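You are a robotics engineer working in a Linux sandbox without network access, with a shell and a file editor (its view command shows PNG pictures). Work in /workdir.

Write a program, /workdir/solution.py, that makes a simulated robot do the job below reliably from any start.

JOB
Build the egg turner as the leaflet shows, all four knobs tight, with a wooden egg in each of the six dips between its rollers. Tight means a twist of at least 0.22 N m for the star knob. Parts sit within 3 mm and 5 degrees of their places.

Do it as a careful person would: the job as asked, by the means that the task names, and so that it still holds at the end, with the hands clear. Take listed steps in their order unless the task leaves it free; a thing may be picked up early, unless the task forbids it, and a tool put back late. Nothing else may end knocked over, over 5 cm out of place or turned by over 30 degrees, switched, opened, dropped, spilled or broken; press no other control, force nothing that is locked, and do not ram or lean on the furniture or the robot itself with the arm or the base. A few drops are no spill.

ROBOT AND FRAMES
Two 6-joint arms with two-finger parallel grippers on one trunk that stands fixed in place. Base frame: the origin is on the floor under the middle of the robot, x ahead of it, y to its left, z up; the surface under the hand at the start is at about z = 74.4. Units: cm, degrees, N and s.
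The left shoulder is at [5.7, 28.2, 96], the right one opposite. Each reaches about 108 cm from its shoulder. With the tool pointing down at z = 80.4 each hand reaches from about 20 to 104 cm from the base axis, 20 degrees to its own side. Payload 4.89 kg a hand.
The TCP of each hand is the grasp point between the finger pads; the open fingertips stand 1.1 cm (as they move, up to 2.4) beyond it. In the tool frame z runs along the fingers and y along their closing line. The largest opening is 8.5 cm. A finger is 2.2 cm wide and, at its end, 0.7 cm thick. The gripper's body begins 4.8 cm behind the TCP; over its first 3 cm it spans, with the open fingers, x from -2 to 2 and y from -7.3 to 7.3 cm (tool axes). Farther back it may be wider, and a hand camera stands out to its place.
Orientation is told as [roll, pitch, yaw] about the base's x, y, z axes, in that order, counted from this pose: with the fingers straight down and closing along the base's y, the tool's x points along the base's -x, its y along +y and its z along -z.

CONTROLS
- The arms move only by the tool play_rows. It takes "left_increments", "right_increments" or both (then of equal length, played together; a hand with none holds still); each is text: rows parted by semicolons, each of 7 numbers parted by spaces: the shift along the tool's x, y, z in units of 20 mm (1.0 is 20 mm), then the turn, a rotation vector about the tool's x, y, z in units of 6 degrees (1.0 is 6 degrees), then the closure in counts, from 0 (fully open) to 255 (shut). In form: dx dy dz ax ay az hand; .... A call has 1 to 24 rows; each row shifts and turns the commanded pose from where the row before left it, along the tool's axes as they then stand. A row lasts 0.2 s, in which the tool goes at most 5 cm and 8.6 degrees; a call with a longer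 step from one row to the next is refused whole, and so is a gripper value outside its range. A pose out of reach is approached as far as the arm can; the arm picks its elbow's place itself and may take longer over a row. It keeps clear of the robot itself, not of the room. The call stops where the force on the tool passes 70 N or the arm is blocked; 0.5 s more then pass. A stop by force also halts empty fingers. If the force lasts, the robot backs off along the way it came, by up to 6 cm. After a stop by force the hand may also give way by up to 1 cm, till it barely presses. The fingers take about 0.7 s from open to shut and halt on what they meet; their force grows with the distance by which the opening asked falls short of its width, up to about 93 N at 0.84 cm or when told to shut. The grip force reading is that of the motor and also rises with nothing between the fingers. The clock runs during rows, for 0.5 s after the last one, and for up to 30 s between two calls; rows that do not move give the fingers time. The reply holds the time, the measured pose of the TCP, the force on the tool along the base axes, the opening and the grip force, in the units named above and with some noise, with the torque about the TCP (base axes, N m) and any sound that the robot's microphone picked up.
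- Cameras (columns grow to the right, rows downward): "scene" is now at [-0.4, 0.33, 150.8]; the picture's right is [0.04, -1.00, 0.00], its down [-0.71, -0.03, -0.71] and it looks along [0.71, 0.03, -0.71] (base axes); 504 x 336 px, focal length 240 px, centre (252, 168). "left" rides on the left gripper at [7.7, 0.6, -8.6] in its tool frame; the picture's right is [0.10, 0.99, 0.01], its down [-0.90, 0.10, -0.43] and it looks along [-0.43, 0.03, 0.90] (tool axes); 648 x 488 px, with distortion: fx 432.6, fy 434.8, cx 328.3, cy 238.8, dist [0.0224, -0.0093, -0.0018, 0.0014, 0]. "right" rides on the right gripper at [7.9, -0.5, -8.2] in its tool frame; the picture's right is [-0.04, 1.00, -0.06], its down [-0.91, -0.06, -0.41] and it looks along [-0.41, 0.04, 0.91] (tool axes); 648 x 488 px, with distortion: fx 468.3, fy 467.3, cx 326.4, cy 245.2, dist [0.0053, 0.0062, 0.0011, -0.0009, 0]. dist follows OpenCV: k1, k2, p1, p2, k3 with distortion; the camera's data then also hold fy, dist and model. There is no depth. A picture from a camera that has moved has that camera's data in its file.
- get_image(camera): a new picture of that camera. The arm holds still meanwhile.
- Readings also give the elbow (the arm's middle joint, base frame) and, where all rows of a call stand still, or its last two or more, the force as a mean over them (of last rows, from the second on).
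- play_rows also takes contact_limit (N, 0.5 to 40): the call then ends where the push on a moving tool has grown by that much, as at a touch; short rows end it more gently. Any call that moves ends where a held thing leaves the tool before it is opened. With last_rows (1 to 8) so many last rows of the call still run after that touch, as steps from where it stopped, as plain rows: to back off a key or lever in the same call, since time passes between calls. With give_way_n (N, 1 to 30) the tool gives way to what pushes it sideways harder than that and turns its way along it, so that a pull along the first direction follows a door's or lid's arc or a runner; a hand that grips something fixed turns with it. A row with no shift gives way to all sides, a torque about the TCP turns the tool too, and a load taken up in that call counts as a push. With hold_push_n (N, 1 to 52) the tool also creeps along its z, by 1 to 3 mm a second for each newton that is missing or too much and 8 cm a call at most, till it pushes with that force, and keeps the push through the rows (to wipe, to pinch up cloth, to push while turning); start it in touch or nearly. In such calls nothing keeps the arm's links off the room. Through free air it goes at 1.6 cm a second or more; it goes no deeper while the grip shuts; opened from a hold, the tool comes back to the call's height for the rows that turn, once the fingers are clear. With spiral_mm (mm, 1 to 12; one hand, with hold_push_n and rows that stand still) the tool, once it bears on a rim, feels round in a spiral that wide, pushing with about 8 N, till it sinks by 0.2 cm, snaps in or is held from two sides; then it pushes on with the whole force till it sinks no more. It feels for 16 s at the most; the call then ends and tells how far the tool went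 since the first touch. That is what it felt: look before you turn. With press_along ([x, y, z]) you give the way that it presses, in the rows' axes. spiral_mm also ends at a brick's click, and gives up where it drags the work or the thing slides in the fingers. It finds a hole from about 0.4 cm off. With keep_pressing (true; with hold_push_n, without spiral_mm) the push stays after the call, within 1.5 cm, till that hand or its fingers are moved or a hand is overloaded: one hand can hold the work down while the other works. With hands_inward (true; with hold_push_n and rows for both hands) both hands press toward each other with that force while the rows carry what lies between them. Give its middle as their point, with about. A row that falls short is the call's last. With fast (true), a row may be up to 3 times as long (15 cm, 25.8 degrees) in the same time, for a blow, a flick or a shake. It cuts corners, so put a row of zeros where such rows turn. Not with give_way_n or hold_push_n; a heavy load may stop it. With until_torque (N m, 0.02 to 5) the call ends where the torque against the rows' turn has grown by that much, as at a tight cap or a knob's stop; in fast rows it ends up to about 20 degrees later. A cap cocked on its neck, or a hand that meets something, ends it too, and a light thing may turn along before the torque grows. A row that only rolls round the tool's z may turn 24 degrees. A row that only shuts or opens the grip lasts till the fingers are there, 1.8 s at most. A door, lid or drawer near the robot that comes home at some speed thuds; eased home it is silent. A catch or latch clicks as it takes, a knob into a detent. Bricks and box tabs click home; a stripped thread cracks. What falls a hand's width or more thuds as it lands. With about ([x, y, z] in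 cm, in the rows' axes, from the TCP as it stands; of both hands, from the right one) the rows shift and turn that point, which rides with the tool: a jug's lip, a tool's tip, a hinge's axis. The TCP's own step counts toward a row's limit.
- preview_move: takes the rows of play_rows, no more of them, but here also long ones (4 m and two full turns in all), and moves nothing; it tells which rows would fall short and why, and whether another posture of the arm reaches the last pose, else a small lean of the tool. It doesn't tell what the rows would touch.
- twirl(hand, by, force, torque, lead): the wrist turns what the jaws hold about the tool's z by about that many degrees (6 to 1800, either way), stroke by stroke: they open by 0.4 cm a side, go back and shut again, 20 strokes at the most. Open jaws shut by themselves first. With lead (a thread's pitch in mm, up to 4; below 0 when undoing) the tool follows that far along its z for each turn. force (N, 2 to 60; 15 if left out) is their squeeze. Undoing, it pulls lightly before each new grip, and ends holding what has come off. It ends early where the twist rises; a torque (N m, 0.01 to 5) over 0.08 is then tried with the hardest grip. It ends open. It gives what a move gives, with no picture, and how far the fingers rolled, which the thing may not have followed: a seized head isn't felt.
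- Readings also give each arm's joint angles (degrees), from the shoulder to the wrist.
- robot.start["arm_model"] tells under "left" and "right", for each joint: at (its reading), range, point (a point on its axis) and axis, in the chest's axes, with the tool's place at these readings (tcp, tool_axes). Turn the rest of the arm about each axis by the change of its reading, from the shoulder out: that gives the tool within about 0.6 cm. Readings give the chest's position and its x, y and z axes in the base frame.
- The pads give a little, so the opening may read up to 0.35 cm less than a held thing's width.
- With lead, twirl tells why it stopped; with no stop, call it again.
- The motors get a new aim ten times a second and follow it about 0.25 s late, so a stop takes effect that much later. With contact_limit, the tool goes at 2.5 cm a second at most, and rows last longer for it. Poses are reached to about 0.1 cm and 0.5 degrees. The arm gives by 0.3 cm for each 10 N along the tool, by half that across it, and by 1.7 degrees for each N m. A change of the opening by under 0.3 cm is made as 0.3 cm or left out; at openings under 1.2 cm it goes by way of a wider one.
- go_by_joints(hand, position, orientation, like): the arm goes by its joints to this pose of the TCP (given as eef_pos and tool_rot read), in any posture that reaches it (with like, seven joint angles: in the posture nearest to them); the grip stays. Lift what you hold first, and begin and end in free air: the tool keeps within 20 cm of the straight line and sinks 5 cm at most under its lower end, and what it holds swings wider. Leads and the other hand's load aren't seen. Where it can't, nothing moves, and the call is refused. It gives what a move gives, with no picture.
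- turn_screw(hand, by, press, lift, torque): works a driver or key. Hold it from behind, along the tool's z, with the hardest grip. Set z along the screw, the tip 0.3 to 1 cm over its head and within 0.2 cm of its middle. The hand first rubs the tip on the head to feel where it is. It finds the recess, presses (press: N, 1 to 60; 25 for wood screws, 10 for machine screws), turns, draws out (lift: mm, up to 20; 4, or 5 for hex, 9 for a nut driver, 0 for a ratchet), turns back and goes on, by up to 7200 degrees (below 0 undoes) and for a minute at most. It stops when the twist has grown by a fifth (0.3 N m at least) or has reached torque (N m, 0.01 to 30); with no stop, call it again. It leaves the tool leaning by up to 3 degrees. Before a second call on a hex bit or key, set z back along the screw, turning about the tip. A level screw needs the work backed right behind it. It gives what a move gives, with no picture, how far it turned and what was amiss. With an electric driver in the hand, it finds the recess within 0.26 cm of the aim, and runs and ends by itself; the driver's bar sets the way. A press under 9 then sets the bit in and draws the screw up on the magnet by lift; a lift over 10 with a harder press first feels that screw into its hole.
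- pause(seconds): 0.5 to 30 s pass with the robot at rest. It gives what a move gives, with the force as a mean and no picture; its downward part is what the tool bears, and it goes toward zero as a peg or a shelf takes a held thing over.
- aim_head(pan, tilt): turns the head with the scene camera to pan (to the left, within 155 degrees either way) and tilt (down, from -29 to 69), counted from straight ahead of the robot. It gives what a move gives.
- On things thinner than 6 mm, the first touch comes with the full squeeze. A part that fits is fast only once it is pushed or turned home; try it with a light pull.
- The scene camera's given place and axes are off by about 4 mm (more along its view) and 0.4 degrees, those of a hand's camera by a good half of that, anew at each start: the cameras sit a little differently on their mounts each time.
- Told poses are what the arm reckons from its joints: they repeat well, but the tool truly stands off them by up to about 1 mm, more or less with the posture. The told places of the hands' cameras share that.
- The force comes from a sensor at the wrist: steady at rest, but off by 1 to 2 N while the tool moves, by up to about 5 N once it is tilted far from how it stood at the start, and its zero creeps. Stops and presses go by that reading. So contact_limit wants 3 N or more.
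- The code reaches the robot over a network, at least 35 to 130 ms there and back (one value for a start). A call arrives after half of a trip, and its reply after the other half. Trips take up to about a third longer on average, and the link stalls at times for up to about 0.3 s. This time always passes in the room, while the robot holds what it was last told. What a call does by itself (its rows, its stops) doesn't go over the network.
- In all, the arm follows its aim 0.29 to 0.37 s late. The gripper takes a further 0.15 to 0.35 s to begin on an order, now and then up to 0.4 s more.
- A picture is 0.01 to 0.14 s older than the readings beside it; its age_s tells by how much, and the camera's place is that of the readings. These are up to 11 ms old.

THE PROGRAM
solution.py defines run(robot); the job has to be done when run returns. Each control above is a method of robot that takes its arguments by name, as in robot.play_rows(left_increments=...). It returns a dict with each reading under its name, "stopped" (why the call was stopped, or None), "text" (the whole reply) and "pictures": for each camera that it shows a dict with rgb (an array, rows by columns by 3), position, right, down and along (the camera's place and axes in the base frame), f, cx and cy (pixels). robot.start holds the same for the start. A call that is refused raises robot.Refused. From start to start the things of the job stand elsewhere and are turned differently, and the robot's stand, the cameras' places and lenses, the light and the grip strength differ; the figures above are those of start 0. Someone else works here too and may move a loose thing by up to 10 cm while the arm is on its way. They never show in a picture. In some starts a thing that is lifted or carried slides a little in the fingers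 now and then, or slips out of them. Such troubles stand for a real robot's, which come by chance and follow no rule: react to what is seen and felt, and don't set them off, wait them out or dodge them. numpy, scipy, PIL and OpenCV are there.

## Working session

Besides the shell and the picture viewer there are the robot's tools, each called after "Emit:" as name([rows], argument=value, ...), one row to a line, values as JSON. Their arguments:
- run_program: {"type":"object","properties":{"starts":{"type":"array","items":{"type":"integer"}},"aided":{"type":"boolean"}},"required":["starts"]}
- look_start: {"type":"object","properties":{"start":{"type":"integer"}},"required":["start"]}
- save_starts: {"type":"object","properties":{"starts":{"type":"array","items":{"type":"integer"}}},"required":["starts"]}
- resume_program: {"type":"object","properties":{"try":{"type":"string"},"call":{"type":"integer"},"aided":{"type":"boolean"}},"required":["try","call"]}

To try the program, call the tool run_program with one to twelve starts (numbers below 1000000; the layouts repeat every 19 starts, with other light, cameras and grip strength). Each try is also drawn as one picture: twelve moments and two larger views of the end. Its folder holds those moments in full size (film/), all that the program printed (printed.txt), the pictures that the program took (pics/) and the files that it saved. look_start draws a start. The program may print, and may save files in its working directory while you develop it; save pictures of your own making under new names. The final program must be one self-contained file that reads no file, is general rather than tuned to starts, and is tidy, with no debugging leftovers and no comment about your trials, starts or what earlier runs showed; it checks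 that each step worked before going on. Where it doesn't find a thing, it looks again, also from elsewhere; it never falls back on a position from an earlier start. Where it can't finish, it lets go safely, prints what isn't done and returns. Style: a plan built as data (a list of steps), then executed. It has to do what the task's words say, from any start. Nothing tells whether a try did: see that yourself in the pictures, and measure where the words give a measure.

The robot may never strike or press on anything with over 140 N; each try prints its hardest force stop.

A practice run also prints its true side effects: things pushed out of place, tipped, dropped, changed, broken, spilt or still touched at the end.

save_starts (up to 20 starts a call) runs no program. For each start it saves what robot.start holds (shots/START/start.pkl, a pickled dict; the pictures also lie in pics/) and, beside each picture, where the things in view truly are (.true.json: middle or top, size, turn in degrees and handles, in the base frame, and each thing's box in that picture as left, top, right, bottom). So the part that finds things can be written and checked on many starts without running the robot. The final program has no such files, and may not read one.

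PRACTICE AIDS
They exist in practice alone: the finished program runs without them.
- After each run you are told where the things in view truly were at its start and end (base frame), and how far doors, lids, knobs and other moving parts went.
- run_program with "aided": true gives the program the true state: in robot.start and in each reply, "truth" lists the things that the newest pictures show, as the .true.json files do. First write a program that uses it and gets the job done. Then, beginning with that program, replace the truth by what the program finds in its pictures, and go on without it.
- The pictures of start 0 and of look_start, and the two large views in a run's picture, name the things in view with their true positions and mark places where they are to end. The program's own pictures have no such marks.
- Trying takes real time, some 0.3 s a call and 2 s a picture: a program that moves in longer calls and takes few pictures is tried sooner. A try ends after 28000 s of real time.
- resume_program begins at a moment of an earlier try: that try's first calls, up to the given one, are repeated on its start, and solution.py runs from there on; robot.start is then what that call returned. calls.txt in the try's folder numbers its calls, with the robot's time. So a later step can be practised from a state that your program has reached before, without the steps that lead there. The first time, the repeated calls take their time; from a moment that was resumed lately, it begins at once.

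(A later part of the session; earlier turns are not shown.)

Emit:
run_program(starts=[1,2,3,4,6,8,9,10,11,13,14,15], aided=true)

```text
start 1: the program ran to its end; ended at 41 s after 27 calls; force stops 0; side effects: none; picture: runs/010_start1/film.png
truly, at the start (base frame, cm): turner base board middle [87.7, 3.0, 77.5], turned -97.0 degrees; notched rail middle [85.4, 61.1, 75.7], turned 9.0 degrees; blue keeper strip middle [88.9, 38.1, 74.5], turned -17.0 degrees; notched rail middle [80.5, 51.0, 75.7], turned 20.0 degrees; blue keeper strip middle [85.4, 32.0, 74.5], turned -21.0 degrees; red push bar middle [82.1, 25.6, 75.5], turned -16.0 degrees; beech roller middle [85.5, -18.2, 76.6], turned -96.0 degrees; beech roller middle [84.9, -24.2, 76.6], turned -96.0 degrees; beech roller middle [84.2, -30.2, 76.6], turned -96.0 degrees; beech roller middle [83.6, -36.2, 76.6], turned -96.0 degrees; white wooden egg middle [67.6, 21.5, 76.4], turned 87.0 degrees; white wooden egg middle [67.2, 15.7, 76.4], turned 63.0 degrees; white wooden egg middle [66.9, 9.8, 76.4], turned 87.0 degrees; white wooden egg middle [66.6, 3.9, 76.4], turned -93.0 degrees; white wooden egg middle [66.2, -1.9, 76.4], turned 67.0 degrees; white wooden egg middle [65.9, -7.8, 76.4], turned -70.0 degrees
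truly, at the end (base frame, cm): turner base board middle [87.7, 3.0, 77.5], turned -97.0 degrees; notched rail middle [85.4, 61.1, 75.7], turned 9.0 degrees; blue keeper strip middle [88.9, 38.1, 74.5], turned -17.0 degrees; notched rail middle [80.5, 51.0, 75.7], turned 20.0 degrees; blue keeper strip middle [85.4, 32.0, 74.5], turned -21.0 degrees; red push bar middle [82.1, 25.6, 75.5], turned -16.0 degrees; beech roller middle [85.5, -18.2, 76.6], turned -96.0 degrees; beech roller middle [84.9, -24.2, 76.6], turned -96.0 degrees; beech roller middle [84.2, -30.2, 76.6], turned -96.0 degrees; beech roller middle [83.6, -36.2, 76.6], turned -96.0 degrees; white wooden egg middle [67.6, 21.5, 76.4], turned 87.0 degrees; white wooden egg middle [67.2, 15.7, 76.4], turned 63.0 degrees; white wooden egg middle [66.9, 9.8, 76.4], turned 87.0 degrees; white wooden egg middle [66.6, 3.9, 76.4], turned -93.0 degrees; white wooden egg middle [66.2, -1.9, 76.4], turned 67.0 degrees; white wooden egg middle [65.9, -7.8, 76.4], turned -70.0 degrees
[ 74.4 -22.1  92.2] [22.1, 44.3, 0.0, 49.0, 93.3, 90.0, 92.2]
[ 77.4  26.  -96. ] [26.0, 50.8, 0.0, 37.4, 88.1, 90.1, 96.0]

start 2: the program ran to its end; ended at 42 s after 27 calls; force stops 0; side effects: none; picture: runs/010_start2/film.png
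truly, at the start (base frame, cm): turner base board middle [86.2, 7.9, 77.9], turned 97.0 degrees; notched rail middle [78.5, 57.3, 75.9], turned -2.0 degrees; blue keeper strip middle [86.7, 42.5, 74.6], turned 7.0 degrees; notched rail middle [77.8, 47.0, 75.9], turned 9.0 degrees; blue keeper strip middle [76.5, 34.7, 74.6], turned 5.0 degrees; red push bar middle [84.0, 29.3, 75.7], turned 8.0 degrees; beech roller middle [89.9, -17.9, 76.9], turned -74.0 degrees; beech roller middle [91.7, -24.4, 76.9], turned -75.0 degrees; beech roller middle [93.5, -30.8, 76.9], turned -74.0 degrees; beech roller middle [95.3, -37.3, 76.9], turned -74.0 degrees; white wooden egg middle [68.5, -18.2, 76.0], turned -77.0 degrees; white wooden egg middle [67.9, 15.9, 76.6], turned -100.0 degrees; white wooden egg middle [67.4, 9.3, 76.6], turned -74.0 degrees; white wooden egg middle [67.4, 2.9, 76.6], turned 91.0 degrees; white wooden egg middle [67.5, -3.6, 76.6], turned 91.0 degrees; white wooden egg middle [67.6, -10.1, 76.6], turned -66.0 degrees
truly, at the end (base frame, cm): turner base board middle [86.2, 7.9, 77.9], turned 97.0 degrees; notched rail middle [78.5, 57.3, 75.9], turned -2.0 degrees; blue keeper strip middle [86.7, 42.5, 74.6], turned 7.0 degrees; notched rail middle [77.8, 47.0, 75.9], turned 9.0 degrees; blue keeper strip middle [76.5, 34.7, 74.6], turned 5.0 degrees; red push bar middle [84.0, 29.3, 75.7], turned 8.0 degrees; beech roller middle [89.9, -17.9, 76.9], turned -74.0 degrees; beech roller middle [91.7, -24.4, 76.9], turned -75.0 degrees; beech roller middle [93.5, -30.8, 76.9], turned -74.0 degrees; beech roller middle [95.3, -37.3, 76.9], turned -74.0 degrees; white wooden egg middle [68.5, -18.2, 76.0], turned -77.0 degrees; white wooden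 egg middle [67.9, 15.9, 76.6], turned -100.0 degrees; white wooden egg middle [67.4, 9.3, 76.6], turned -74.0 degrees; white wooden egg middle [67.4, 2.9, 76.6], turned 91.0 degrees; white wooden egg middle [67.5, -3.6, 76.6], turned 91.0 degrees; white wooden egg middle [67.6, -10.1, 76.6], turned -66.0 degrees
[ 74.4 -22.1  92.1] [22.1, 44.3, 0.0, 48.9, 93.3, 90.1, 92.1]
[ 77.5  25.9 -96.2] [25.9, 50.8, 0.0, 37.2, 88.0, 90.1, 96.3]

start 3: the program ran to its end; ended at 40 s after 27 calls; force stops 0; side effects: none; picture: runs/010_start3/film.png
truly, at the start (base frame, cm): turner base board middle [85.2, 6.9, 77.6], turned 97.0 degrees; notched rail middle [90.6, 48.6, 75.5], turned 174.0 degrees; blue keeper strip middle [84.1, 40.4, 74.2], turned 6.0 degrees; notched rail middle [83.8, 58.9, 75.5], turned 179.0 degrees; blue keeper strip middle [80.1, 35.8, 74.2], turned 7.0 degrees; red push bar middle [85.0, 27.3, 75.3], turned 5.0 degrees; beech roller middle [89.1, -17.9, 76.6], turned -102.0 degrees; beech roller middle [87.7, -24.7, 76.6], turned -102.0 degrees; beech roller middle [86.3, -31.4, 76.6], turned -102.0 degrees; beech roller middle [84.9, -38.2, 76.6], turned -102.0 degrees; white wooden egg middle [65.5, 26.2, 76.3], turned -64.0 degrees; white wooden egg middle [65.8, 19.4, 76.3], turned 86.0 degrees; white wooden egg middle [66.1, 12.7, 76.3], turned -96.0 degrees; white wooden egg middle [66.3, 6.1, 76.3], turned 107.0 degrees; white wooden egg middle [66.6, -0.6, 76.3], turned -84.0 degrees; white wooden egg middle [66.2, -7.4, 76.3], turned 112.0 degrees
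truly, at the end (base frame, cm): turner base board middle [85.2, 6.9, 77.6], turned 97.0 degrees; notched rail middle [90.6, 48.6, 75.5], turned 174.0 degrees; blue keeper strip middle [84.1, 40.4, 74.2], turned 6.0 degrees; notched rail middle [83.8, 58.9, 75.5], turned 179.0 degrees; blue keeper strip middle [80.1, 35.8, 74.2], turned 7.0 degrees; red push bar middle [85.0, 27.3, 75.3], turned 5.0 degrees; beech roller middle [89.1, -17.9, 76.6], turned -102.0 degrees; beech roller middle [87.7, -24.7, 76.6], turned -102.0 degrees; beech roller middle [86.3, -31.4, 76.6], turned -102.0 degrees; beech roller middle [84.9, -38.2, 76.6], turned -102.0 degrees; white wooden egg middle [65.5, 26.2, 76.3], turned -64.0 degrees; white wooden egg middle [65.8, 19.4, 76.3], turned 86.0 degrees; white wooden egg middle [66.1, 12.7, 76.3], turned -96.0 degrees; white wooden egg middle [66.3, 6.1, 76.3], turned 107.0 degrees; white wooden egg middle [66.6, -0.6, 76.3], turned -84.0 degrees; white wooden egg middle [66.2, -7.4, 76.3], turned 112.0 degrees
[ 74.4 -22.1  92.3] [22.1, 44.3, 0.0, 48.9, 93.2, 90.3, 92.4]
[ 77.5  25.9 -96. ] [25.9, 51.0, 0.0, 36.9, 87.8, 89.9, 96.0]

start 4: the program ran to its end; ended at 42 s after 27 calls; force stops 0; side effects: none; picture: runs/010_start4/film.png
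truly, at the start (base frame, cm): turner base board middle [86.7, 13.0, 77.5], turned -88.0 degrees; notched rail middle [80.4, 59.2, 75.6], turned -13.0 degrees; blue keeper strip middle [76.3, 45.1, 74.3], turned 8.0 degrees; notched rail middle [78.4, 49.6, 75.6], turned 10.0 degrees; blue keeper strip middle [74.5, 37.3, 74.3], turned 13.0 degrees; red push bar middle [83.4, 32.9, 75.3], turned 0.0 degrees; beech roller middle [89.9, -13.8, 76.5], turned -81.0 degrees; beech roller middle [90.9, -20.4, 76.5], turned -81.0 degrees; beech roller middle [92.0, -27.0, 76.5], turned -81.0 degrees; beech roller middle [93.0, -33.6, 76.5], turned -81.0 degrees; white wooden egg middle [66.4, 28.0, 76.3], turned -88.0 degrees; white wooden egg middle [66.8, 21.6, 76.3], turned 82.0 degrees; white wooden egg middle [67.2, 15.1, 76.3], turned 94.0 degrees; white wooden egg middle [67.6, 8.7, 76.3], turned 84.0 degrees; white wooden egg middle [67.2, 2.2, 76.3], turned 87.0 degrees; white wooden egg middle [68.4, -4.2, 76.3], turned 100.0 degrees
truly, at the end (base frame, cm): turner base board middle [86.7, 13.0, 77.5], turned -88.0 degrees; notched rail middle [80.4, 59.2, 75.6], turned -13.0 degrees; blue keeper strip middle [76.3, 45.1, 74.3], turned 8.0 degrees; notched rail middle [78.4, 49.6, 75.6], turned 10.0 degrees; blue keeper strip middle [74.5, 37.3, 74.3], turned 13.0 degrees; red push bar middle [83.4, 32.9, 75.3], turned 0.0 degrees; beech roller middle [89.9, -13.8, 76.5], turned -81.0 degrees; beech roller middle [90.9, -20.4, 76.5], turned -81.0 degrees; beech roller middle [92.0, -27.0, 76.5], turned -81.0 degrees; beech roller middle [93.0, -33.6, 76.5], turned -81.0 degrees; white wooden egg middle [66.4, 28.0, 76.3], turned -88.0 degrees; white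 wooden egg middle [66.8, 21.6, 76.3], turned 82.0 degrees; white wooden egg middle [67.2, 15.1, 76.3], turned 94.0 degrees; white wooden egg middle [67.6, 8.7, 76.3], turned 84.0 degrees; white wooden egg middle [67.2, 2.2, 76.3], turned 87.0 degrees; white wooden egg middle [68.4, -4.2, 76.3], turned 100.0 degrees
[ 74.3 -22.1  92.1] [22.1, 44.2, 0.0, 49.1, 93.5, 90.2, 92.1]
[ 77.4  26.  -96.1] [25.9, 50.9, 0.0, 37.2, 88.0, 90.1, 96.1]

start 6: the program ran to its end; ended at 40 s after 27 calls; force stops 0; side effects: none; picture: runs/010_start6/film.png
truly, at the start (base frame, cm): turner base board middle [86.2, 2.7, 77.7], turned -93.0 degrees; notched rail middle [79.7, 51.0, 75.7], turned -150.0 degrees; blue keeper strip middle [74.6, 33.9, 74.4], turned 9.0 degrees; notched rail middle [78.5, 38.3, 75.7], turned 8.0 degrees; blue keeper strip middle [77.1, 28.0, 74.4], turned 0.0 degrees; red push bar middle [86.2, 23.8, 75.5], turned 2.0 degrees; beech roller middle [87.2, -25.5, 76.7], turned -58.0 degrees; beech roller middle [90.8, -31.2, 76.7], turned -58.0 degrees; beech roller middle [94.3, -36.9, 76.7], turned -58.0 degrees; beech roller middle [97.9, -42.6, 76.7], turned -58.0 degrees; white wooden egg middle [68.9, 19.1, 76.5], turned 113.0 degrees; white wooden egg middle [68.3, 12.6, 76.5], turned -119.0 degrees; white wooden egg middle [67.6, 6.2, 76.5], turned -96.0 degrees; white wooden egg middle [66.9, -0.3, 76.5], turned 84.0 degrees; white wooden egg middle [66.3, -6.8, 76.5], turned 90.0 degrees; white wooden egg middle [65.6, -13.3, 76.5], turned 84.0 degrees
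truly, at the end (base frame, cm): turner base board middle [86.2, 2.7, 77.7], turned -93.0 degrees; notched rail middle [79.7, 51.0, 75.7], turned -150.0 degrees; blue keeper strip middle [74.6, 33.9, 74.4], turned 9.0 degrees; notched rail middle [78.5, 38.3, 75.7], turned 8.0 degrees; blue keeper strip middle [77.1, 28.0, 74.4], turned 0.0 degrees; red push bar middle [86.2, 23.8, 75.5], turned 2.0 degrees; beech roller middle [87.2, -25.5, 76.7], turned -58.0 degrees; beech roller middle [90.8, -31.2, 76.7], turned -58.0 degrees; beech roller middle [94.3, -36.9, 76.7], turned -58.0 degrees; beech roller middle [97.9, -42.6, 76.7], turned -58.0 degrees; white wooden egg middle [68.9, 19.1, 76.5], turned 113.0 degrees; white wooden egg middle [68.3, 12.6, 76.5], turned -119.0 degrees; white wooden egg middle [67.6, 6.2, 76.5], turned -96.0 degrees; white wooden egg middle [66.9, -0.3, 76.5], turned 84.0 degrees; white wooden egg middle [66.3, -6.8, 76.5], turned 90.0 degrees; white wooden egg middle [65.6, -13.3, 76.5], turned 84.0 degrees
[ 74.4 -22.1  92.2] [22.1, 44.3, 0.0, 48.8, 93.1, 90.2, 92.2]
[ 77.4  26.  -96.2] [26.0, 50.8, 0.0, 37.3, 88.0, 90.1, 96.2]

start 8: the program ran to its end; ended at 40 s after 27 calls; force stops 0; side effects: none; picture: runs/010_start8/film.png
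truly, at the start (base frame, cm): turner base board middle [84.7, 9.3, 77.9], turned -92.0 degrees; notched rail middle [82.2, 59.0, 75.9], turned 156.0 degrees; blue keeper strip middle [80.1, 40.2, 74.6], turned 9.0 degrees; notched rail middle [85.7, 48.7, 75.9], turned 172.0 degrees; blue keeper strip middle [81.3, 34.5, 74.6], turned 3.0 degrees; red push bar middle [79.7, 29.7, 75.7], turned 5.0 degrees; beech roller middle [85.7, -16.9, 76.9], turned -89.0 degrees; beech roller middle [85.8, -23.6, 76.9], turned -89.0 degrees; beech roller middle [85.9, -30.2, 76.9], turned -89.0 degrees; beech roller middle [86.0, -36.8, 76.9], turned -89.0 degrees; white wooden egg middle [63.4, -24.6, 76.1], turned 12.0 degrees; white wooden egg middle [66.4, 16.6, 76.7], turned 87.0 degrees; white wooden egg middle [66.1, 10.1, 76.7], turned 116.0 degrees; white wooden egg middle [65.8, 3.8, 76.7], turned 100.0 degrees; white wooden egg middle [65.4, -2.6, 76.7], turned -73.0 degrees; white wooden egg middle [65.1, -9.1, 76.7], turned 87.0 degrees
truly, at the end (base frame, cm): turner base board middle [84.7, 9.3, 77.9], turned -92.0 degrees; notched rail middle [82.2, 59.0, 75.9], turned 156.0 degrees; blue keeper strip middle [80.1, 40.2, 74.6], turned 9.0 degrees; notched rail middle [85.7, 48.7, 75.9], turned 172.0 degrees; blue keeper strip middle [81.3, 34.5, 74.6], turned 3.0 degrees; red push bar middle [79.7, 29.7, 75.7], turned 5.0 degrees; beech roller middle [85.7, -16.9, 76.9], turned -89.0 degrees; beech roller middle [85.8, -23.6, 76.9], turned -89.0 degrees; beech roller middle [85.9, -30.2, 76.9], turned -89.0 degrees; beech roller middle [86.0, -36.8, 76.9], turned -89.0 degrees; white wooden egg middle [63.4, -24.6, 76.1], turned 12.0 degrees; white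 wooden egg middle [66.4, 16.6, 76.7], turned 87.0 degrees; white wooden egg middle [66.1, 10.1, 76.7], turned 116.0 degrees; white wooden egg middle [65.8, 3.8, 76.7], turned 100.0 degrees; white wooden egg middle [65.4, -2.6, 76.7], turned -73.0 degrees; white wooden egg middle [65.1, -9.1, 76.7], turned 87.0 degrees
[ 74.4 -22.   92.2] [22.0, 44.3, 0.0, 48.9, 93.1, 90.0, 92.2]
[ 77.4  26.  -96. ] [26.0, 50.7, 0.0, 37.5, 88.4, 90.1, 96.0]

start 9: the program ran to its end; ended at 43 s after 27 calls; force stops 0; side effects: none; picture: runs/010_start9/film.png
truly, at the start (base frame, cm): turner base board middle [88.1, 13.0, 77.1], turned -88.0 degrees; notched rail middle [85.0, 33.4, 75.2], turned -175.0 degrees; blue keeper strip middle [79.0, 41.9, 73.9], turned 6.0 degrees; notched rail middle [76.7, 48.0, 75.2], turned -2.0 degrees; blue keeper strip middle [73.0, 37.4, 73.9], turned 6.0 degrees; red push bar middle [86.1, 60.1, 75.0], turned 154.0 degrees; beech roller middle [85.2, -11.7, 76.1], turned -76.0 degrees; beech roller middle [86.7, -18.0, 76.1], turned -78.0 degrees; beech roller middle [88.2, -24.2, 76.1], turned -76.0 degrees; beech roller middle [89.8, -30.4, 76.1], turned -76.0 degrees; white wooden egg middle [66.3, 26.6, 75.9], turned -54.0 degrees; white wooden egg middle [67.2, 20.4, 75.9], turned 98.0 degrees; white wooden egg middle [68.1, 14.2, 75.9], turned -66.0 degrees; white wooden egg middle [69.0, 8.0, 75.9], turned 126.0 degrees; white wooden egg middle [69.9, 2.0, 75.9], turned 70.0 degrees; white wooden egg middle [70.8, -4.2, 75.9], turned 113.0 degrees
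truly, at the end (base frame, cm): turner base board middle [88.1, 13.0, 77.1], turned -88.0 degrees; notched rail middle [85.0, 33.4, 75.2], turned -175.0 degrees; blue keeper strip middle [79.0, 41.9, 73.9], turned 6.0 degrees; notched rail middle [76.7, 48.0, 75.2], turned -2.0 degrees; blue keeper strip middle [73.0, 37.4, 73.9], turned 6.0 degrees; red push bar middle [86.1, 60.1, 75.0], turned 154.0 degrees; beech roller middle [85.2, -11.7, 76.1], turned -76.0 degrees; beech roller middle [86.7, -18.0, 76.1], turned -78.0 degrees; beech roller middle [88.2, -24.2, 76.1], turned -76.0 degrees; beech roller middle [89.8, -30.4, 76.1], turned -76.0 degrees; white wooden egg middle [66.3, 26.6, 75.9], turned -54.0 degrees; white wooden egg middle [67.2, 20.4, 75.9], turned 98.0 degrees; white wooden egg middle [68.1, 14.2, 75.9], turned -66.0 degrees; white wooden egg middle [69.0, 8.0, 75.9], turned 126.0 degrees; white wooden egg middle [69.9, 2.0, 75.9], turned 70.0 degrees; white wooden egg middle [70.8, -4.2, 75.9], turned 113.0 degrees
[ 74.4 -22.   92.3] [22.0, 44.2, 0.0, 49.0, 93.4, 90.0, 92.3]
[ 77.6  26.  -96. ] [26.0, 51.1, 0.0, 36.5, 87.4, 90.0, 96.0]

start 10: the program ran to its end; ended at 40 s after 27 calls; force stops 0; side effects: none; picture: runs/010_start10/film.png
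truly, at the start (base frame, cm): turner base board middle [90.3, 5.1, 77.4], turned -88.0 degrees; notched rail middle [98.2, 48.3, 75.7], turned -4.0 degrees; blue keeper strip middle [83.5, 38.1, 74.5], turned 1.0 degrees; notched rail middle [87.7, 24.3, 75.7], turned 0.0 degrees; blue keeper strip middle [86.0, 31.7, 74.5], turned -6.0 degrees; red push bar middle [94.4, 43.7, 75.5], turned -2.0 degrees; beech roller middle [86.0, -15.8, 76.6], turned -82.0 degrees; beech roller middle [86.8, -21.7, 76.6], turned -82.0 degrees; beech roller middle [87.6, -27.6, 76.6], turned -82.0 degrees; beech roller middle [88.4, -33.5, 76.6], turned -82.0 degrees; white wooden egg middle [65.6, -25.0, 75.8], turned -5.0 degrees; white wooden egg middle [69.5, 13.8, 76.3], turned -55.0 degrees; white wooden egg middle [70.0, 8.0, 76.3], turned 65.0 degrees; white wooden egg middle [70.5, 2.2, 76.3], turned 117.0 degrees; white wooden egg middle [71.0, -3.5, 76.3], turned 95.0 degrees; white wooden egg middle [71.5, -9.3, 76.3], turned -97.0 degrees
truly, at the end (base frame, cm): turner base board middle [90.3, 5.1, 77.4], turned -88.0 degrees; notched rail middle [98.2, 48.3, 75.7], turned -4.0 degrees; blue keeper strip middle [83.5, 38.1, 74.5], turned 1.0 degrees; notched rail middle [87.7, 24.3, 75.7], turned 0.0 degrees; blue keeper strip middle [86.0, 31.7, 74.5], turned -6.0 degrees; red push bar middle [94.4, 43.7, 75.5], turned -2.0 degrees; beech roller middle [86.0, -15.8, 76.6], turned -82.0 degrees; beech roller middle [86.8, -21.7, 76.6], turned -82.0 degrees; beech roller middle [87.6, -27.6, 76.6], turned -82.0 degrees; beech roller middle [88.4, -33.5, 76.6], turned -82.0 degrees; white wooden egg middle [65.6, -25.0, 75.8], turned -5.0 degrees; white wooden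 egg middle [69.5, 13.8, 76.3], turned -55.0 degrees; white wooden egg middle [70.0, 8.0, 76.3], turned 65.0 degrees; white wooden egg middle [70.5, 2.2, 76.3], turned 117.0 degrees; white wooden egg middle [71.0, -3.5, 76.3], turned 95.0 degrees; white wooden egg middle [71.5, -9.3, 76.3], turned -97.0 degrees
[ 74.4 -22.1  92.4] [22.1, 44.3, 0.0, 49.0, 93.4, 90.2, 92.4]
[ 77.3  25.9 -95.9] [25.9, 50.6, 0.0, 37.6, 88.5, 90.0, 95.9]

start 11: the program ran to its end; ended at 42 s after 27 calls; force stops 0; side effects: none; picture: runs/010_start11/film.png
truly, at the start (base frame, cm): turner base board middle [85.9, 2.1, 76.8], turned -85.0 degrees; notched rail middle [85.8, 24.0, 75.0], turned 177.0 degrees; blue keeper strip middle [87.8, 33.7, 73.8], turned -8.0 degrees; notched rail middle [76.0, 44.7, 75.0], turned -12.0 degrees; blue keeper strip middle [78.7, 28.3, 73.8], turned -1.0 degrees; red push bar middle [85.6, 52.8, 74.8], turned -10.0 degrees; beech roller middle [87.3, -22.6, 75.9], turned -97.0 degrees; beech roller middle [86.5, -28.8, 75.9], turned -97.0 degrees; beech roller middle [85.8, -34.9, 75.9], turned -97.0 degrees; beech roller middle [85.1, -41.1, 75.9], turned -97.0 degrees; white wooden egg middle [67.0, 20.7, 75.7], turned -109.0 degrees; white wooden egg middle [67.4, 14.7, 75.7], turned -102.0 degrees; white wooden egg middle [67.9, 8.7, 75.7], turned -74.0 degrees; white wooden egg middle [68.3, 2.7, 75.7], turned 94.0 degrees; white wooden egg middle [68.8, -3.4, 75.7], turned -112.0 degrees; white wooden egg middle [69.3, -9.4, 75.7], turned -112.0 degrees
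truly, at the end (base frame, cm): turner base board middle [85.9, 2.1, 76.8], turned -85.0 degrees; notched rail middle [85.8, 24.0, 75.0], turned 177.0 degrees; blue keeper strip middle [87.8, 33.7, 73.8], turned -8.0 degrees; notched rail middle [76.0, 44.7, 75.0], turned -12.0 degrees; blue keeper strip middle [78.7, 28.3, 73.8], turned -1.0 degrees; red push bar middle [85.6, 52.8, 74.8], turned -10.0 degrees; beech roller middle [87.3, -22.6, 75.9], turned -97.0 degrees; beech roller middle [86.5, -28.8, 75.9], turned -97.0 degrees; beech roller middle [85.8, -34.9, 75.9], turned -97.0 degrees; beech roller middle [85.1, -41.1, 75.9], turned -97.0 degrees; white wooden egg middle [67.0, 20.7, 75.7], turned -109.0 degrees; white wooden egg middle [67.4, 14.7, 75.7], turned -102.0 degrees; white wooden egg middle [67.9, 8.7, 75.7], turned -74.0 degrees; white wooden egg middle [68.3, 2.7, 75.7], turned 94.0 degrees; white wooden egg middle [68.8, -3.4, 75.7], turned -112.0 degrees; white wooden egg middle [69.3, -9.4, 75.7], turned -112.0 degrees
[ 74.4 -22.1  92.3] [22.0, 44.2, 0.0, 49.0, 93.2, 90.2, 92.3]
[ 77.5  26.  -96.1] [26.0, 51.0, 0.0, 36.7, 87.6, 90.0, 96.1]

start 13: the program ran to its end; ended at 43 s after 27 calls; force stops 0; side effects: none; picture: runs/010_start13/film.png
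truly, at the start (base frame, cm): turner base board middle [89.3, 5.1, 77.3], turned -93.0 degrees; notched rail middle [88.7, 23.4, 75.6], turned 176.0 degrees; blue keeper strip middle [85.0, 35.1, 74.4], turned 0.0 degrees; notched rail middle [86.0, 39.6, 75.6], turned 2.0 degrees; blue keeper strip middle [87.6, 29.2, 74.4], turned -9.0 degrees; red push bar middle [106.5, 44.9, 75.4], turned 3.0 degrees; beech roller middle [91.2, -19.2, 75.9], turned -87.0 degrees; beech roller middle [91.4, -29.7, 76.5], turned -88.0 degrees; beech roller middle [91.7, -35.7, 76.5], turned -88.0 degrees; beech roller middle [91.9, -41.7, 76.5], turned -88.0 degrees; white wooden egg middle [70.9, 26.3, 75.7], turned 18.0 degrees; white wooden egg middle [67.9, 13.2, 76.2], turned -58.0 degrees; white wooden egg middle [68.2, 7.2, 76.2], turned 124.0 degrees; white wooden egg middle [68.7, 1.4, 76.2], turned 94.0 degrees; white wooden egg middle [69.2, -4.4, 76.2], turned -64.0 degrees; white wooden egg middle [69.6, -10.3, 76.2], turned -98.0 degrees
truly, at the end (base frame, cm): turner base board middle [89.3, 5.1, 77.3], turned -93.0 degrees; notched rail middle [88.7, 23.4, 75.6], turned 176.0 degrees; blue keeper strip middle [85.0, 35.1, 74.4], turned 0.0 degrees; notched rail middle [86.0, 39.6, 75.6], turned 2.0 degrees; blue keeper strip middle [87.6, 29.2, 74.4], turned -9.0 degrees; red push bar middle [106.5, 44.9, 75.4], turned 3.0 degrees; beech roller middle [91.2, -19.2, 75.9], turned -87.0 degrees; beech roller middle [91.4, -29.7, 76.5], turned -88.0 degrees; beech roller middle [91.7, -35.7, 76.5], turned -88.0 degrees; beech roller middle [91.9, -41.7, 76.5], turned -88.0 degrees; white wooden egg middle [70.9, 26.3, 75.7], turned 18.0 degrees; white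 wooden egg middle [67.9, 13.2, 76.2], turned -58.0 degrees; white wooden egg middle [68.2, 7.2, 76.2], turned 124.0 degrees; white wooden egg middle [68.7, 1.4, 76.2], turned 94.0 degrees; white wooden egg middle [69.2, -4.4, 76.2], turned -64.0 degrees; white wooden egg middle [69.6, -10.3, 76.2], turned -98.0 degrees
[ 74.4 -22.1  92.3] [22.1, 44.4, 0.0, 48.8, 93.1, 90.2, 92.3]
[ 77.5  25.9 -96.1] [25.9, 51.0, 0.0, 36.9, 87.9, 90.0, 96.1]

start 14: the program ran to its end; ended at 40 s after 27 calls; force stops 0; side effects: none; picture: runs/010_start14/film.png
truly, at the start (base frame, cm): turner base board middle [81.2, 3.6, 76.7], turned 98.0 degrees; notched rail middle [70.6, 44.7, 74.9], turned 28.0 degrees; blue keeper strip middle [70.6, 37.3, 73.7], turned 15.0 degrees; notched rail middle [70.5, 57.2, 74.9], turned -8.0 degrees; blue keeper strip middle [79.0, 31.4, 73.7], turned 13.0 degrees; red push bar middle [87.3, 28.9, 74.7], turned 7.0 degrees; beech roller middle [90.3, -20.8, 75.8], turned -83.0 degrees; beech roller middle [91.1, -26.6, 75.8], turned -83.0 degrees; beech roller middle [91.8, -32.5, 75.8], turned -83.0 degrees; beech roller middle [92.6, -38.4, 75.8], turned -83.0 degrees; white wooden egg middle [62.3, 19.2, 75.6], turned 96.0 degrees; white wooden egg middle [62.9, 13.5, 75.6], turned -86.0 degrees; white wooden egg middle [63.5, 7.7, 75.6], turned 96.0 degrees; white wooden egg middle [64.1, 2.0, 75.6], turned 96.0 degrees; white wooden egg middle [64.7, -3.7, 75.6], turned -83.0 degrees; white wooden egg middle [65.3, -9.4, 75.6], turned 100.0 degrees
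truly, at the end (base frame, cm): turner base board middle [81.2, 3.6, 76.7], turned 98.0 degrees; notched rail middle [70.6, 44.7, 74.9], turned 28.0 degrees; blue keeper strip middle [70.6, 37.3, 73.7], turned 15.0 degrees; notched rail middle [70.5, 57.2, 74.9], turned -8.0 degrees; blue keeper strip middle [79.0, 31.4, 73.7], turned 13.0 degrees; red push bar middle [87.3, 28.9, 74.7], turned 7.0 degrees; beech roller middle [90.3, -20.8, 75.8], turned -83.0 degrees; beech roller middle [91.1, -26.6, 75.8], turned -83.0 degrees; beech roller middle [91.8, -32.5, 75.8], turned -83.0 degrees; beech roller middle [92.6, -38.4, 75.8], turned -83.0 degrees; white wooden egg middle [62.3, 19.2, 75.6], turned 96.0 degrees; white wooden egg middle [62.9, 13.5, 75.6], turned -86.0 degrees; white wooden egg middle [63.5, 7.7, 75.6], turned 96.0 degrees; white wooden egg middle [64.1, 2.0, 75.6], turned 96.0 degrees; white wooden egg middle [64.7, -3.7, 75.6], turned -83.0 degrees; white wooden egg middle [65.3, -9.4, 75.6], turned 100.0 degrees
[ 74.4 -22.1  92.1] [22.1, 44.4, 0.0, 48.7, 93.0, 90.3, 92.1]
[ 77.5  26.  -95.9] [26.0, 50.9, 0.0, 37.1, 87.8, 90.1, 95.8]

start 15: the program ran to its end; ended at 44 s after 27 calls; force stops 0; side effects: none; picture: runs/010_start15/film.png
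truly, at the start (base frame, cm): turner base board middle [94.1, 5.0, 77.4], turned -85.0 degrees; notched rail middle [93.2, 48.2, 75.6], turned -16.0 degrees; blue keeper strip middle [79.4, 41.6, 74.3], turned -13.0 degrees; notched rail middle [82.9, 58.3, 75.6], turned 175.0 degrees; blue keeper strip middle [89.5, 33.2, 74.3], turned -9.0 degrees; red push bar middle [90.5, 24.5, 75.4], turned 1.0 degrees; beech roller middle [93.6, -20.3, 76.5], turned -86.0 degrees; beech roller middle [94.0, -26.4, 76.5], turned -86.0 degrees; beech roller middle [94.4, -32.6, 76.5], turned -86.0 degrees; beech roller middle [94.7, -38.7, 76.5], turned -86.0 degrees; white wooden egg middle [70.7, 24.2, 76.3], turned 120.0 degrees; white wooden egg middle [72.0, 18.4, 76.3], turned 96.0 degrees; white wooden egg middle [73.2, 12.5, 76.3], turned 82.0 degrees; white wooden egg middle [74.5, 6.7, 76.3], turned 102.0 degrees; white wooden egg middle [75.8, 0.9, 76.3], turned 82.0 degrees; white wooden egg middle [71.9, -27.0, 75.7], turned -30.0 degrees
truly, at the end (base frame, cm): turner base board middle [94.1, 5.0, 77.4], turned -85.0 degrees; notched rail middle [93.2, 48.2, 75.6], turned -16.0 degrees; blue keeper strip middle [79.4, 41.6, 74.3], turned -13.0 degrees; notched rail middle [82.9, 58.3, 75.6], turned 175.0 degrees; blue keeper strip middle [89.5, 33.2, 74.3], turned -9.0 degrees; red push bar middle [90.5, 24.5, 75.4], turned 1.0 degrees; beech roller middle [93.6, -20.3, 76.5], turned -86.0 degrees; beech roller middle [94.0, -26.4, 76.5], turned -86.0 degrees; beech roller middle [94.4, -32.6, 76.5], turned -86.0 degrees; beech roller middle [94.7, -38.7, 76.5], turned -86.0 degrees; white wooden egg middle [70.7, 24.2, 76.3], turned 120.0 degrees;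 white wooden egg middle [72.0, 18.4, 76.3], turned 96.0 degrees; white wooden egg middle [73.2, 12.5, 76.3], turned 82.0 degrees; white wooden egg middle [74.5, 6.7, 76.3], turned 102.0 degrees; white wooden egg middle [75.8, 0.9, 76.3], turned 82.0 degrees; white wooden egg middle [71.9, -27.0, 75.7], turned -30.0 degrees
[ 74.4 -22.1  92.1] [22.1, 44.3, 0.0, 48.8, 93.2, 90.1, 92.1]
[ 77.4  26.  -96.2] [26.0, 50.9, 0.0, 37.2, 88.2, 90.1, 96.2]
```

```bash
cd /workdir && ls . src tmp runs && wc -l src/*.py && cat src/00_head.py src/10_shapes.py
```

```text
.:
pics
runs
shots
solution.py
src
start0
tmp

runs:
002_start1
003_start0
004_start0
005_start0
006_start0
008_start0
009_start0
010_start1
010_start10
010_start11
010_start13
010_start14
010_start15
010_start2
010_start3
010_start4
010_start6
010_start8
010_start9

src:
00_head.py
10_shapes.py
20_vision.py
30_arm.py
40_parts.py

tmp:
a.png
b.png
c.png
cams0.pkl
cols.py
dev.py
f1.py
f2.py
hook.py
lib0.py
m0.png
m1.png
m2.png
m3.png
meas.py
mm.py
mont.py
ortho.py
q.py
reach.py
x1.py
   89 src/00_head.py
  102 src/10_shapes.py
  234 src/20_vision.py
  139 src/30_arm.py
  119 src/40_parts.py
  683 total
"""Build the egg turner from its leaflet and lay a wooden egg in each dip.

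The parts are found with the hand cameras, by colour first and then by fitting
edge models. PLAN, at the end of the file, lists the steps in the leaflet's order.
Units are cm, degrees and N; a pose is a 4 x 4 matrix in the base frame.
"""
import itertools
from dataclasses import dataclass, field

import cv2
import numpy as np
from scipy.spatial import ConvexHull
from scipy.spatial.transform import Rotation


class Trouble(Exception):
    """A step did not go as it should."""


# ---------------------------------------------------------------- poses

def shift(x=0.0, y=0.0, z=0.0):
    pose = np.eye(4)
    pose[:3, 3] = x, y, z
    return pose


def turn(roll=0.0, pitch=0.0, yaw=0.0):
    pose = np.eye(4)
    pose[:3, :3] = Rotation.from_euler("xyz", [roll, pitch, yaw], degrees=True).as_matrix()
    return pose


def twist(step):
    """The pose made of a shift and a rotation vector (six numbers)."""
    pose = shift(*step[:3])
    pose[:3, :3] = Rotation.from_rotvec(step[3:6], degrees=True).as_matrix()
    return pose


def rotation_vector(pose):
    return Rotation.from_matrix(pose[:3, :3]).as_rotvec(degrees=True)


def inv(pose):
    return np.linalg.inv(pose)


def carry(pose, points):
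    return np.asarray(points, float) @ pose[:3, :3].T + pose[:3, 3]


def place_of(pose):
    return pose[:3, 3].copy()


def yaw_of(pose):
    return np.degrees(np.arctan2(pose[1, 0], pose[0, 0]))


def tilt_of(pose):
    return np.degrees(np.arccos(np.clip(pose[2, 2], -1, 1)))


def raised(pose, by):
    return shift(z=by) @ pose


def at_height(pose, z):
    return raised(pose, z - pose[2, 3])


def apart(a, b):
    """The level distance between two poses."""
    return np.hypot(*(a[:2, 3] - b[:2, 3]))


def wrap(angle, period=360.0):
    return (angle + period / 2) % period - period / 2


def unit(vectors):
    vectors = np.asarray(vectors, float)
    return vectors / (np.linalg.norm(vectors, axis=-1, keepdims=True) + 1e-12)


DOWN = np.diag([-1.0, 1.0, -1.0, 1.0])  # the tool at roll = pitch = yaw = 0


# ---------------------------------------------------------------- edge models

TABLE, PALE, WHITE, WOOD, BLUE, RED, BLACK, PLAIN, BORE = range(9)  # the tones of surfaces


@dataclass
class Shape:
    """Points on a thing's edges, and convex solids that hide what is behind them.

    A row of edges holds a point, its tangent, the normals of its two faces, whether
    the edge also shows when both faces are in view, and the first face's tone.
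    """
    edges: np.ndarray = field(default_factory=lambda: np.zeros((0, 14)))
    solids: list = field(default_factory=list)

    def __add__(self, other):
        return Shape(np.vstack([self.edges, other.edges]), self.solids + other.solids)

    def moved(self, pose, scale=1.0):
        edges = self.edges.copy()
        edges[:, :3] = carry(pose, scale * edges[:, :3])
        for k in (3, 6, 9):
            edges[:, k:k + 3] = edges[:, k:k + 3] @ pose[:3, :3].T
        return Shape(edges, [ConvexHull(carry(pose, scale * s.points)) for s in self.solids])

    def bulk(self):
        return Shape(solids=self.solids)

    def seen_from(self, eye):
        """The edges that show from a point."""
        sight = eye - self.edges[:, :3]
        first = (sight * self.edges[:, 6:9]).sum(1) > 0
        second = (sight * self.edges[:, 9:12]).sum(1) > 0
        edges = self.edges[(first != second) | (first & (self.edges[:, 12] > 0))]
        for solid in self.solids:
            normals, offsets = solid.equations[:, :3], solid.equations[:, 3] + 0.04
            start, end = edges[:, :3] @ normals.T + offsets, normals @ eye + offsets
            cut = start / (start - end + 1e-12)
            enters = np.where(start > end, cut, 0).max(1).clip(0)
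            leaves = np.where(start < end, cut, 1).min(1).clip(None, 1)
            edges = edges[enters >= leaves]
        return edges


def edge(a, b, first, second, crease, tone, spacing=0.4):
    a, b = np.array(a, float), np.array(b, float)
    count = max(1, int(np.linalg.norm(b - a) / spacing + 0.37))
    return [[*(a + (b - a) * (k + 0.5) / count), *unit(b - a), *first, *second, crease, tone]
            for k in range(count)]


def block(x0, x1, y0, y1, z0, z1):
    return Shape(solids=[ConvexHull(list(itertools.product((x0, x1), (y0, y1), (z0, z1))))])


def prism(outline, low, high, tone, crease=False, top_only=False):
    """The edges of an anticlockwise outline drawn out along z."""
    corners = np.array(outline, float)
    ahead = unit(np.roll(corners, -1, 0) - corners)
    sides = np.c_[ahead[:, 1], -ahead[:, 0], np.zeros(len(ahead))]
    rows = []
    for k, (a, b) in enumerate(zip(corners, np.roll(corners, -1, 0))):
        rows += edge([*a, high], [*b, high], (0, 0, 1), sides[k], crease, tone)
        if not top_only:
            rows += edge([*a, low], [*b, low], sides[k], (0, 0, -1), False, tone)
            if np.cross(sides[k - 1], sides[k])[2] > 0:
                rows += edge([*a, low], [*a, high], sides[k - 1], sides[k], False, tone)
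    return Shape(np.array(rows))


def oblong(x, y):
    return [(-x, -y), (x, -y), (x, y), (-x, y)]


def ring(count, phase=0.0):
    angles = (np.arange(count) + phase) * 2 * np.pi / count
    return np.c_[np.cos(angles), np.sin(angles)]


def lathe(profile, tone, facets=36):
    """A thing turned about z; the profile lists (z, radius) upward."""
    rows, solids = [], []
    spokes, before, after = ring(facets), ring(facets, -0.5), ring(facets, 0.5)
    for (z0, r0), (z1, r1) in zip(profile, profile[1:]):
        out, up = unit([z1 - z0, r0 - r1])
        for spoke, a, b in zip(spokes, before, after):
            rows += edge([*(r0 * spoke), z0], [*(r1 * spoke), z1],
                         [*(out * a), up], [*(out * b), up], False, tone)
        solids.append(ConvexHull([[*(r * s), z] for z, r in ((z0, r0), (z1, r1)) for s in ring(12)]))
    for (z, r), (z1, r1), way in ((profile[0], profile[1], -1), (profile[-1], profile[-2], 1)):
        out, up = unit([abs(z1 - z), way * (r1 - r)])
        for x, y in ring(int(8 + 10 * r)):
            rows.append([r * x, r * y, z, -y, x, 0, 0, 0, way, out * x, out * y, up, False, tone])
    return Shape(np.array(rows), solids)


def bore(x, z, radius):
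    """The rim of an upright hole."""
    return Shape(np.array([[x + radius * c, radius * s, z, -s, c, 0, 0, 0, 1, c, s, 0, True, BORE]
                           for c, s in ring(20)]))
```

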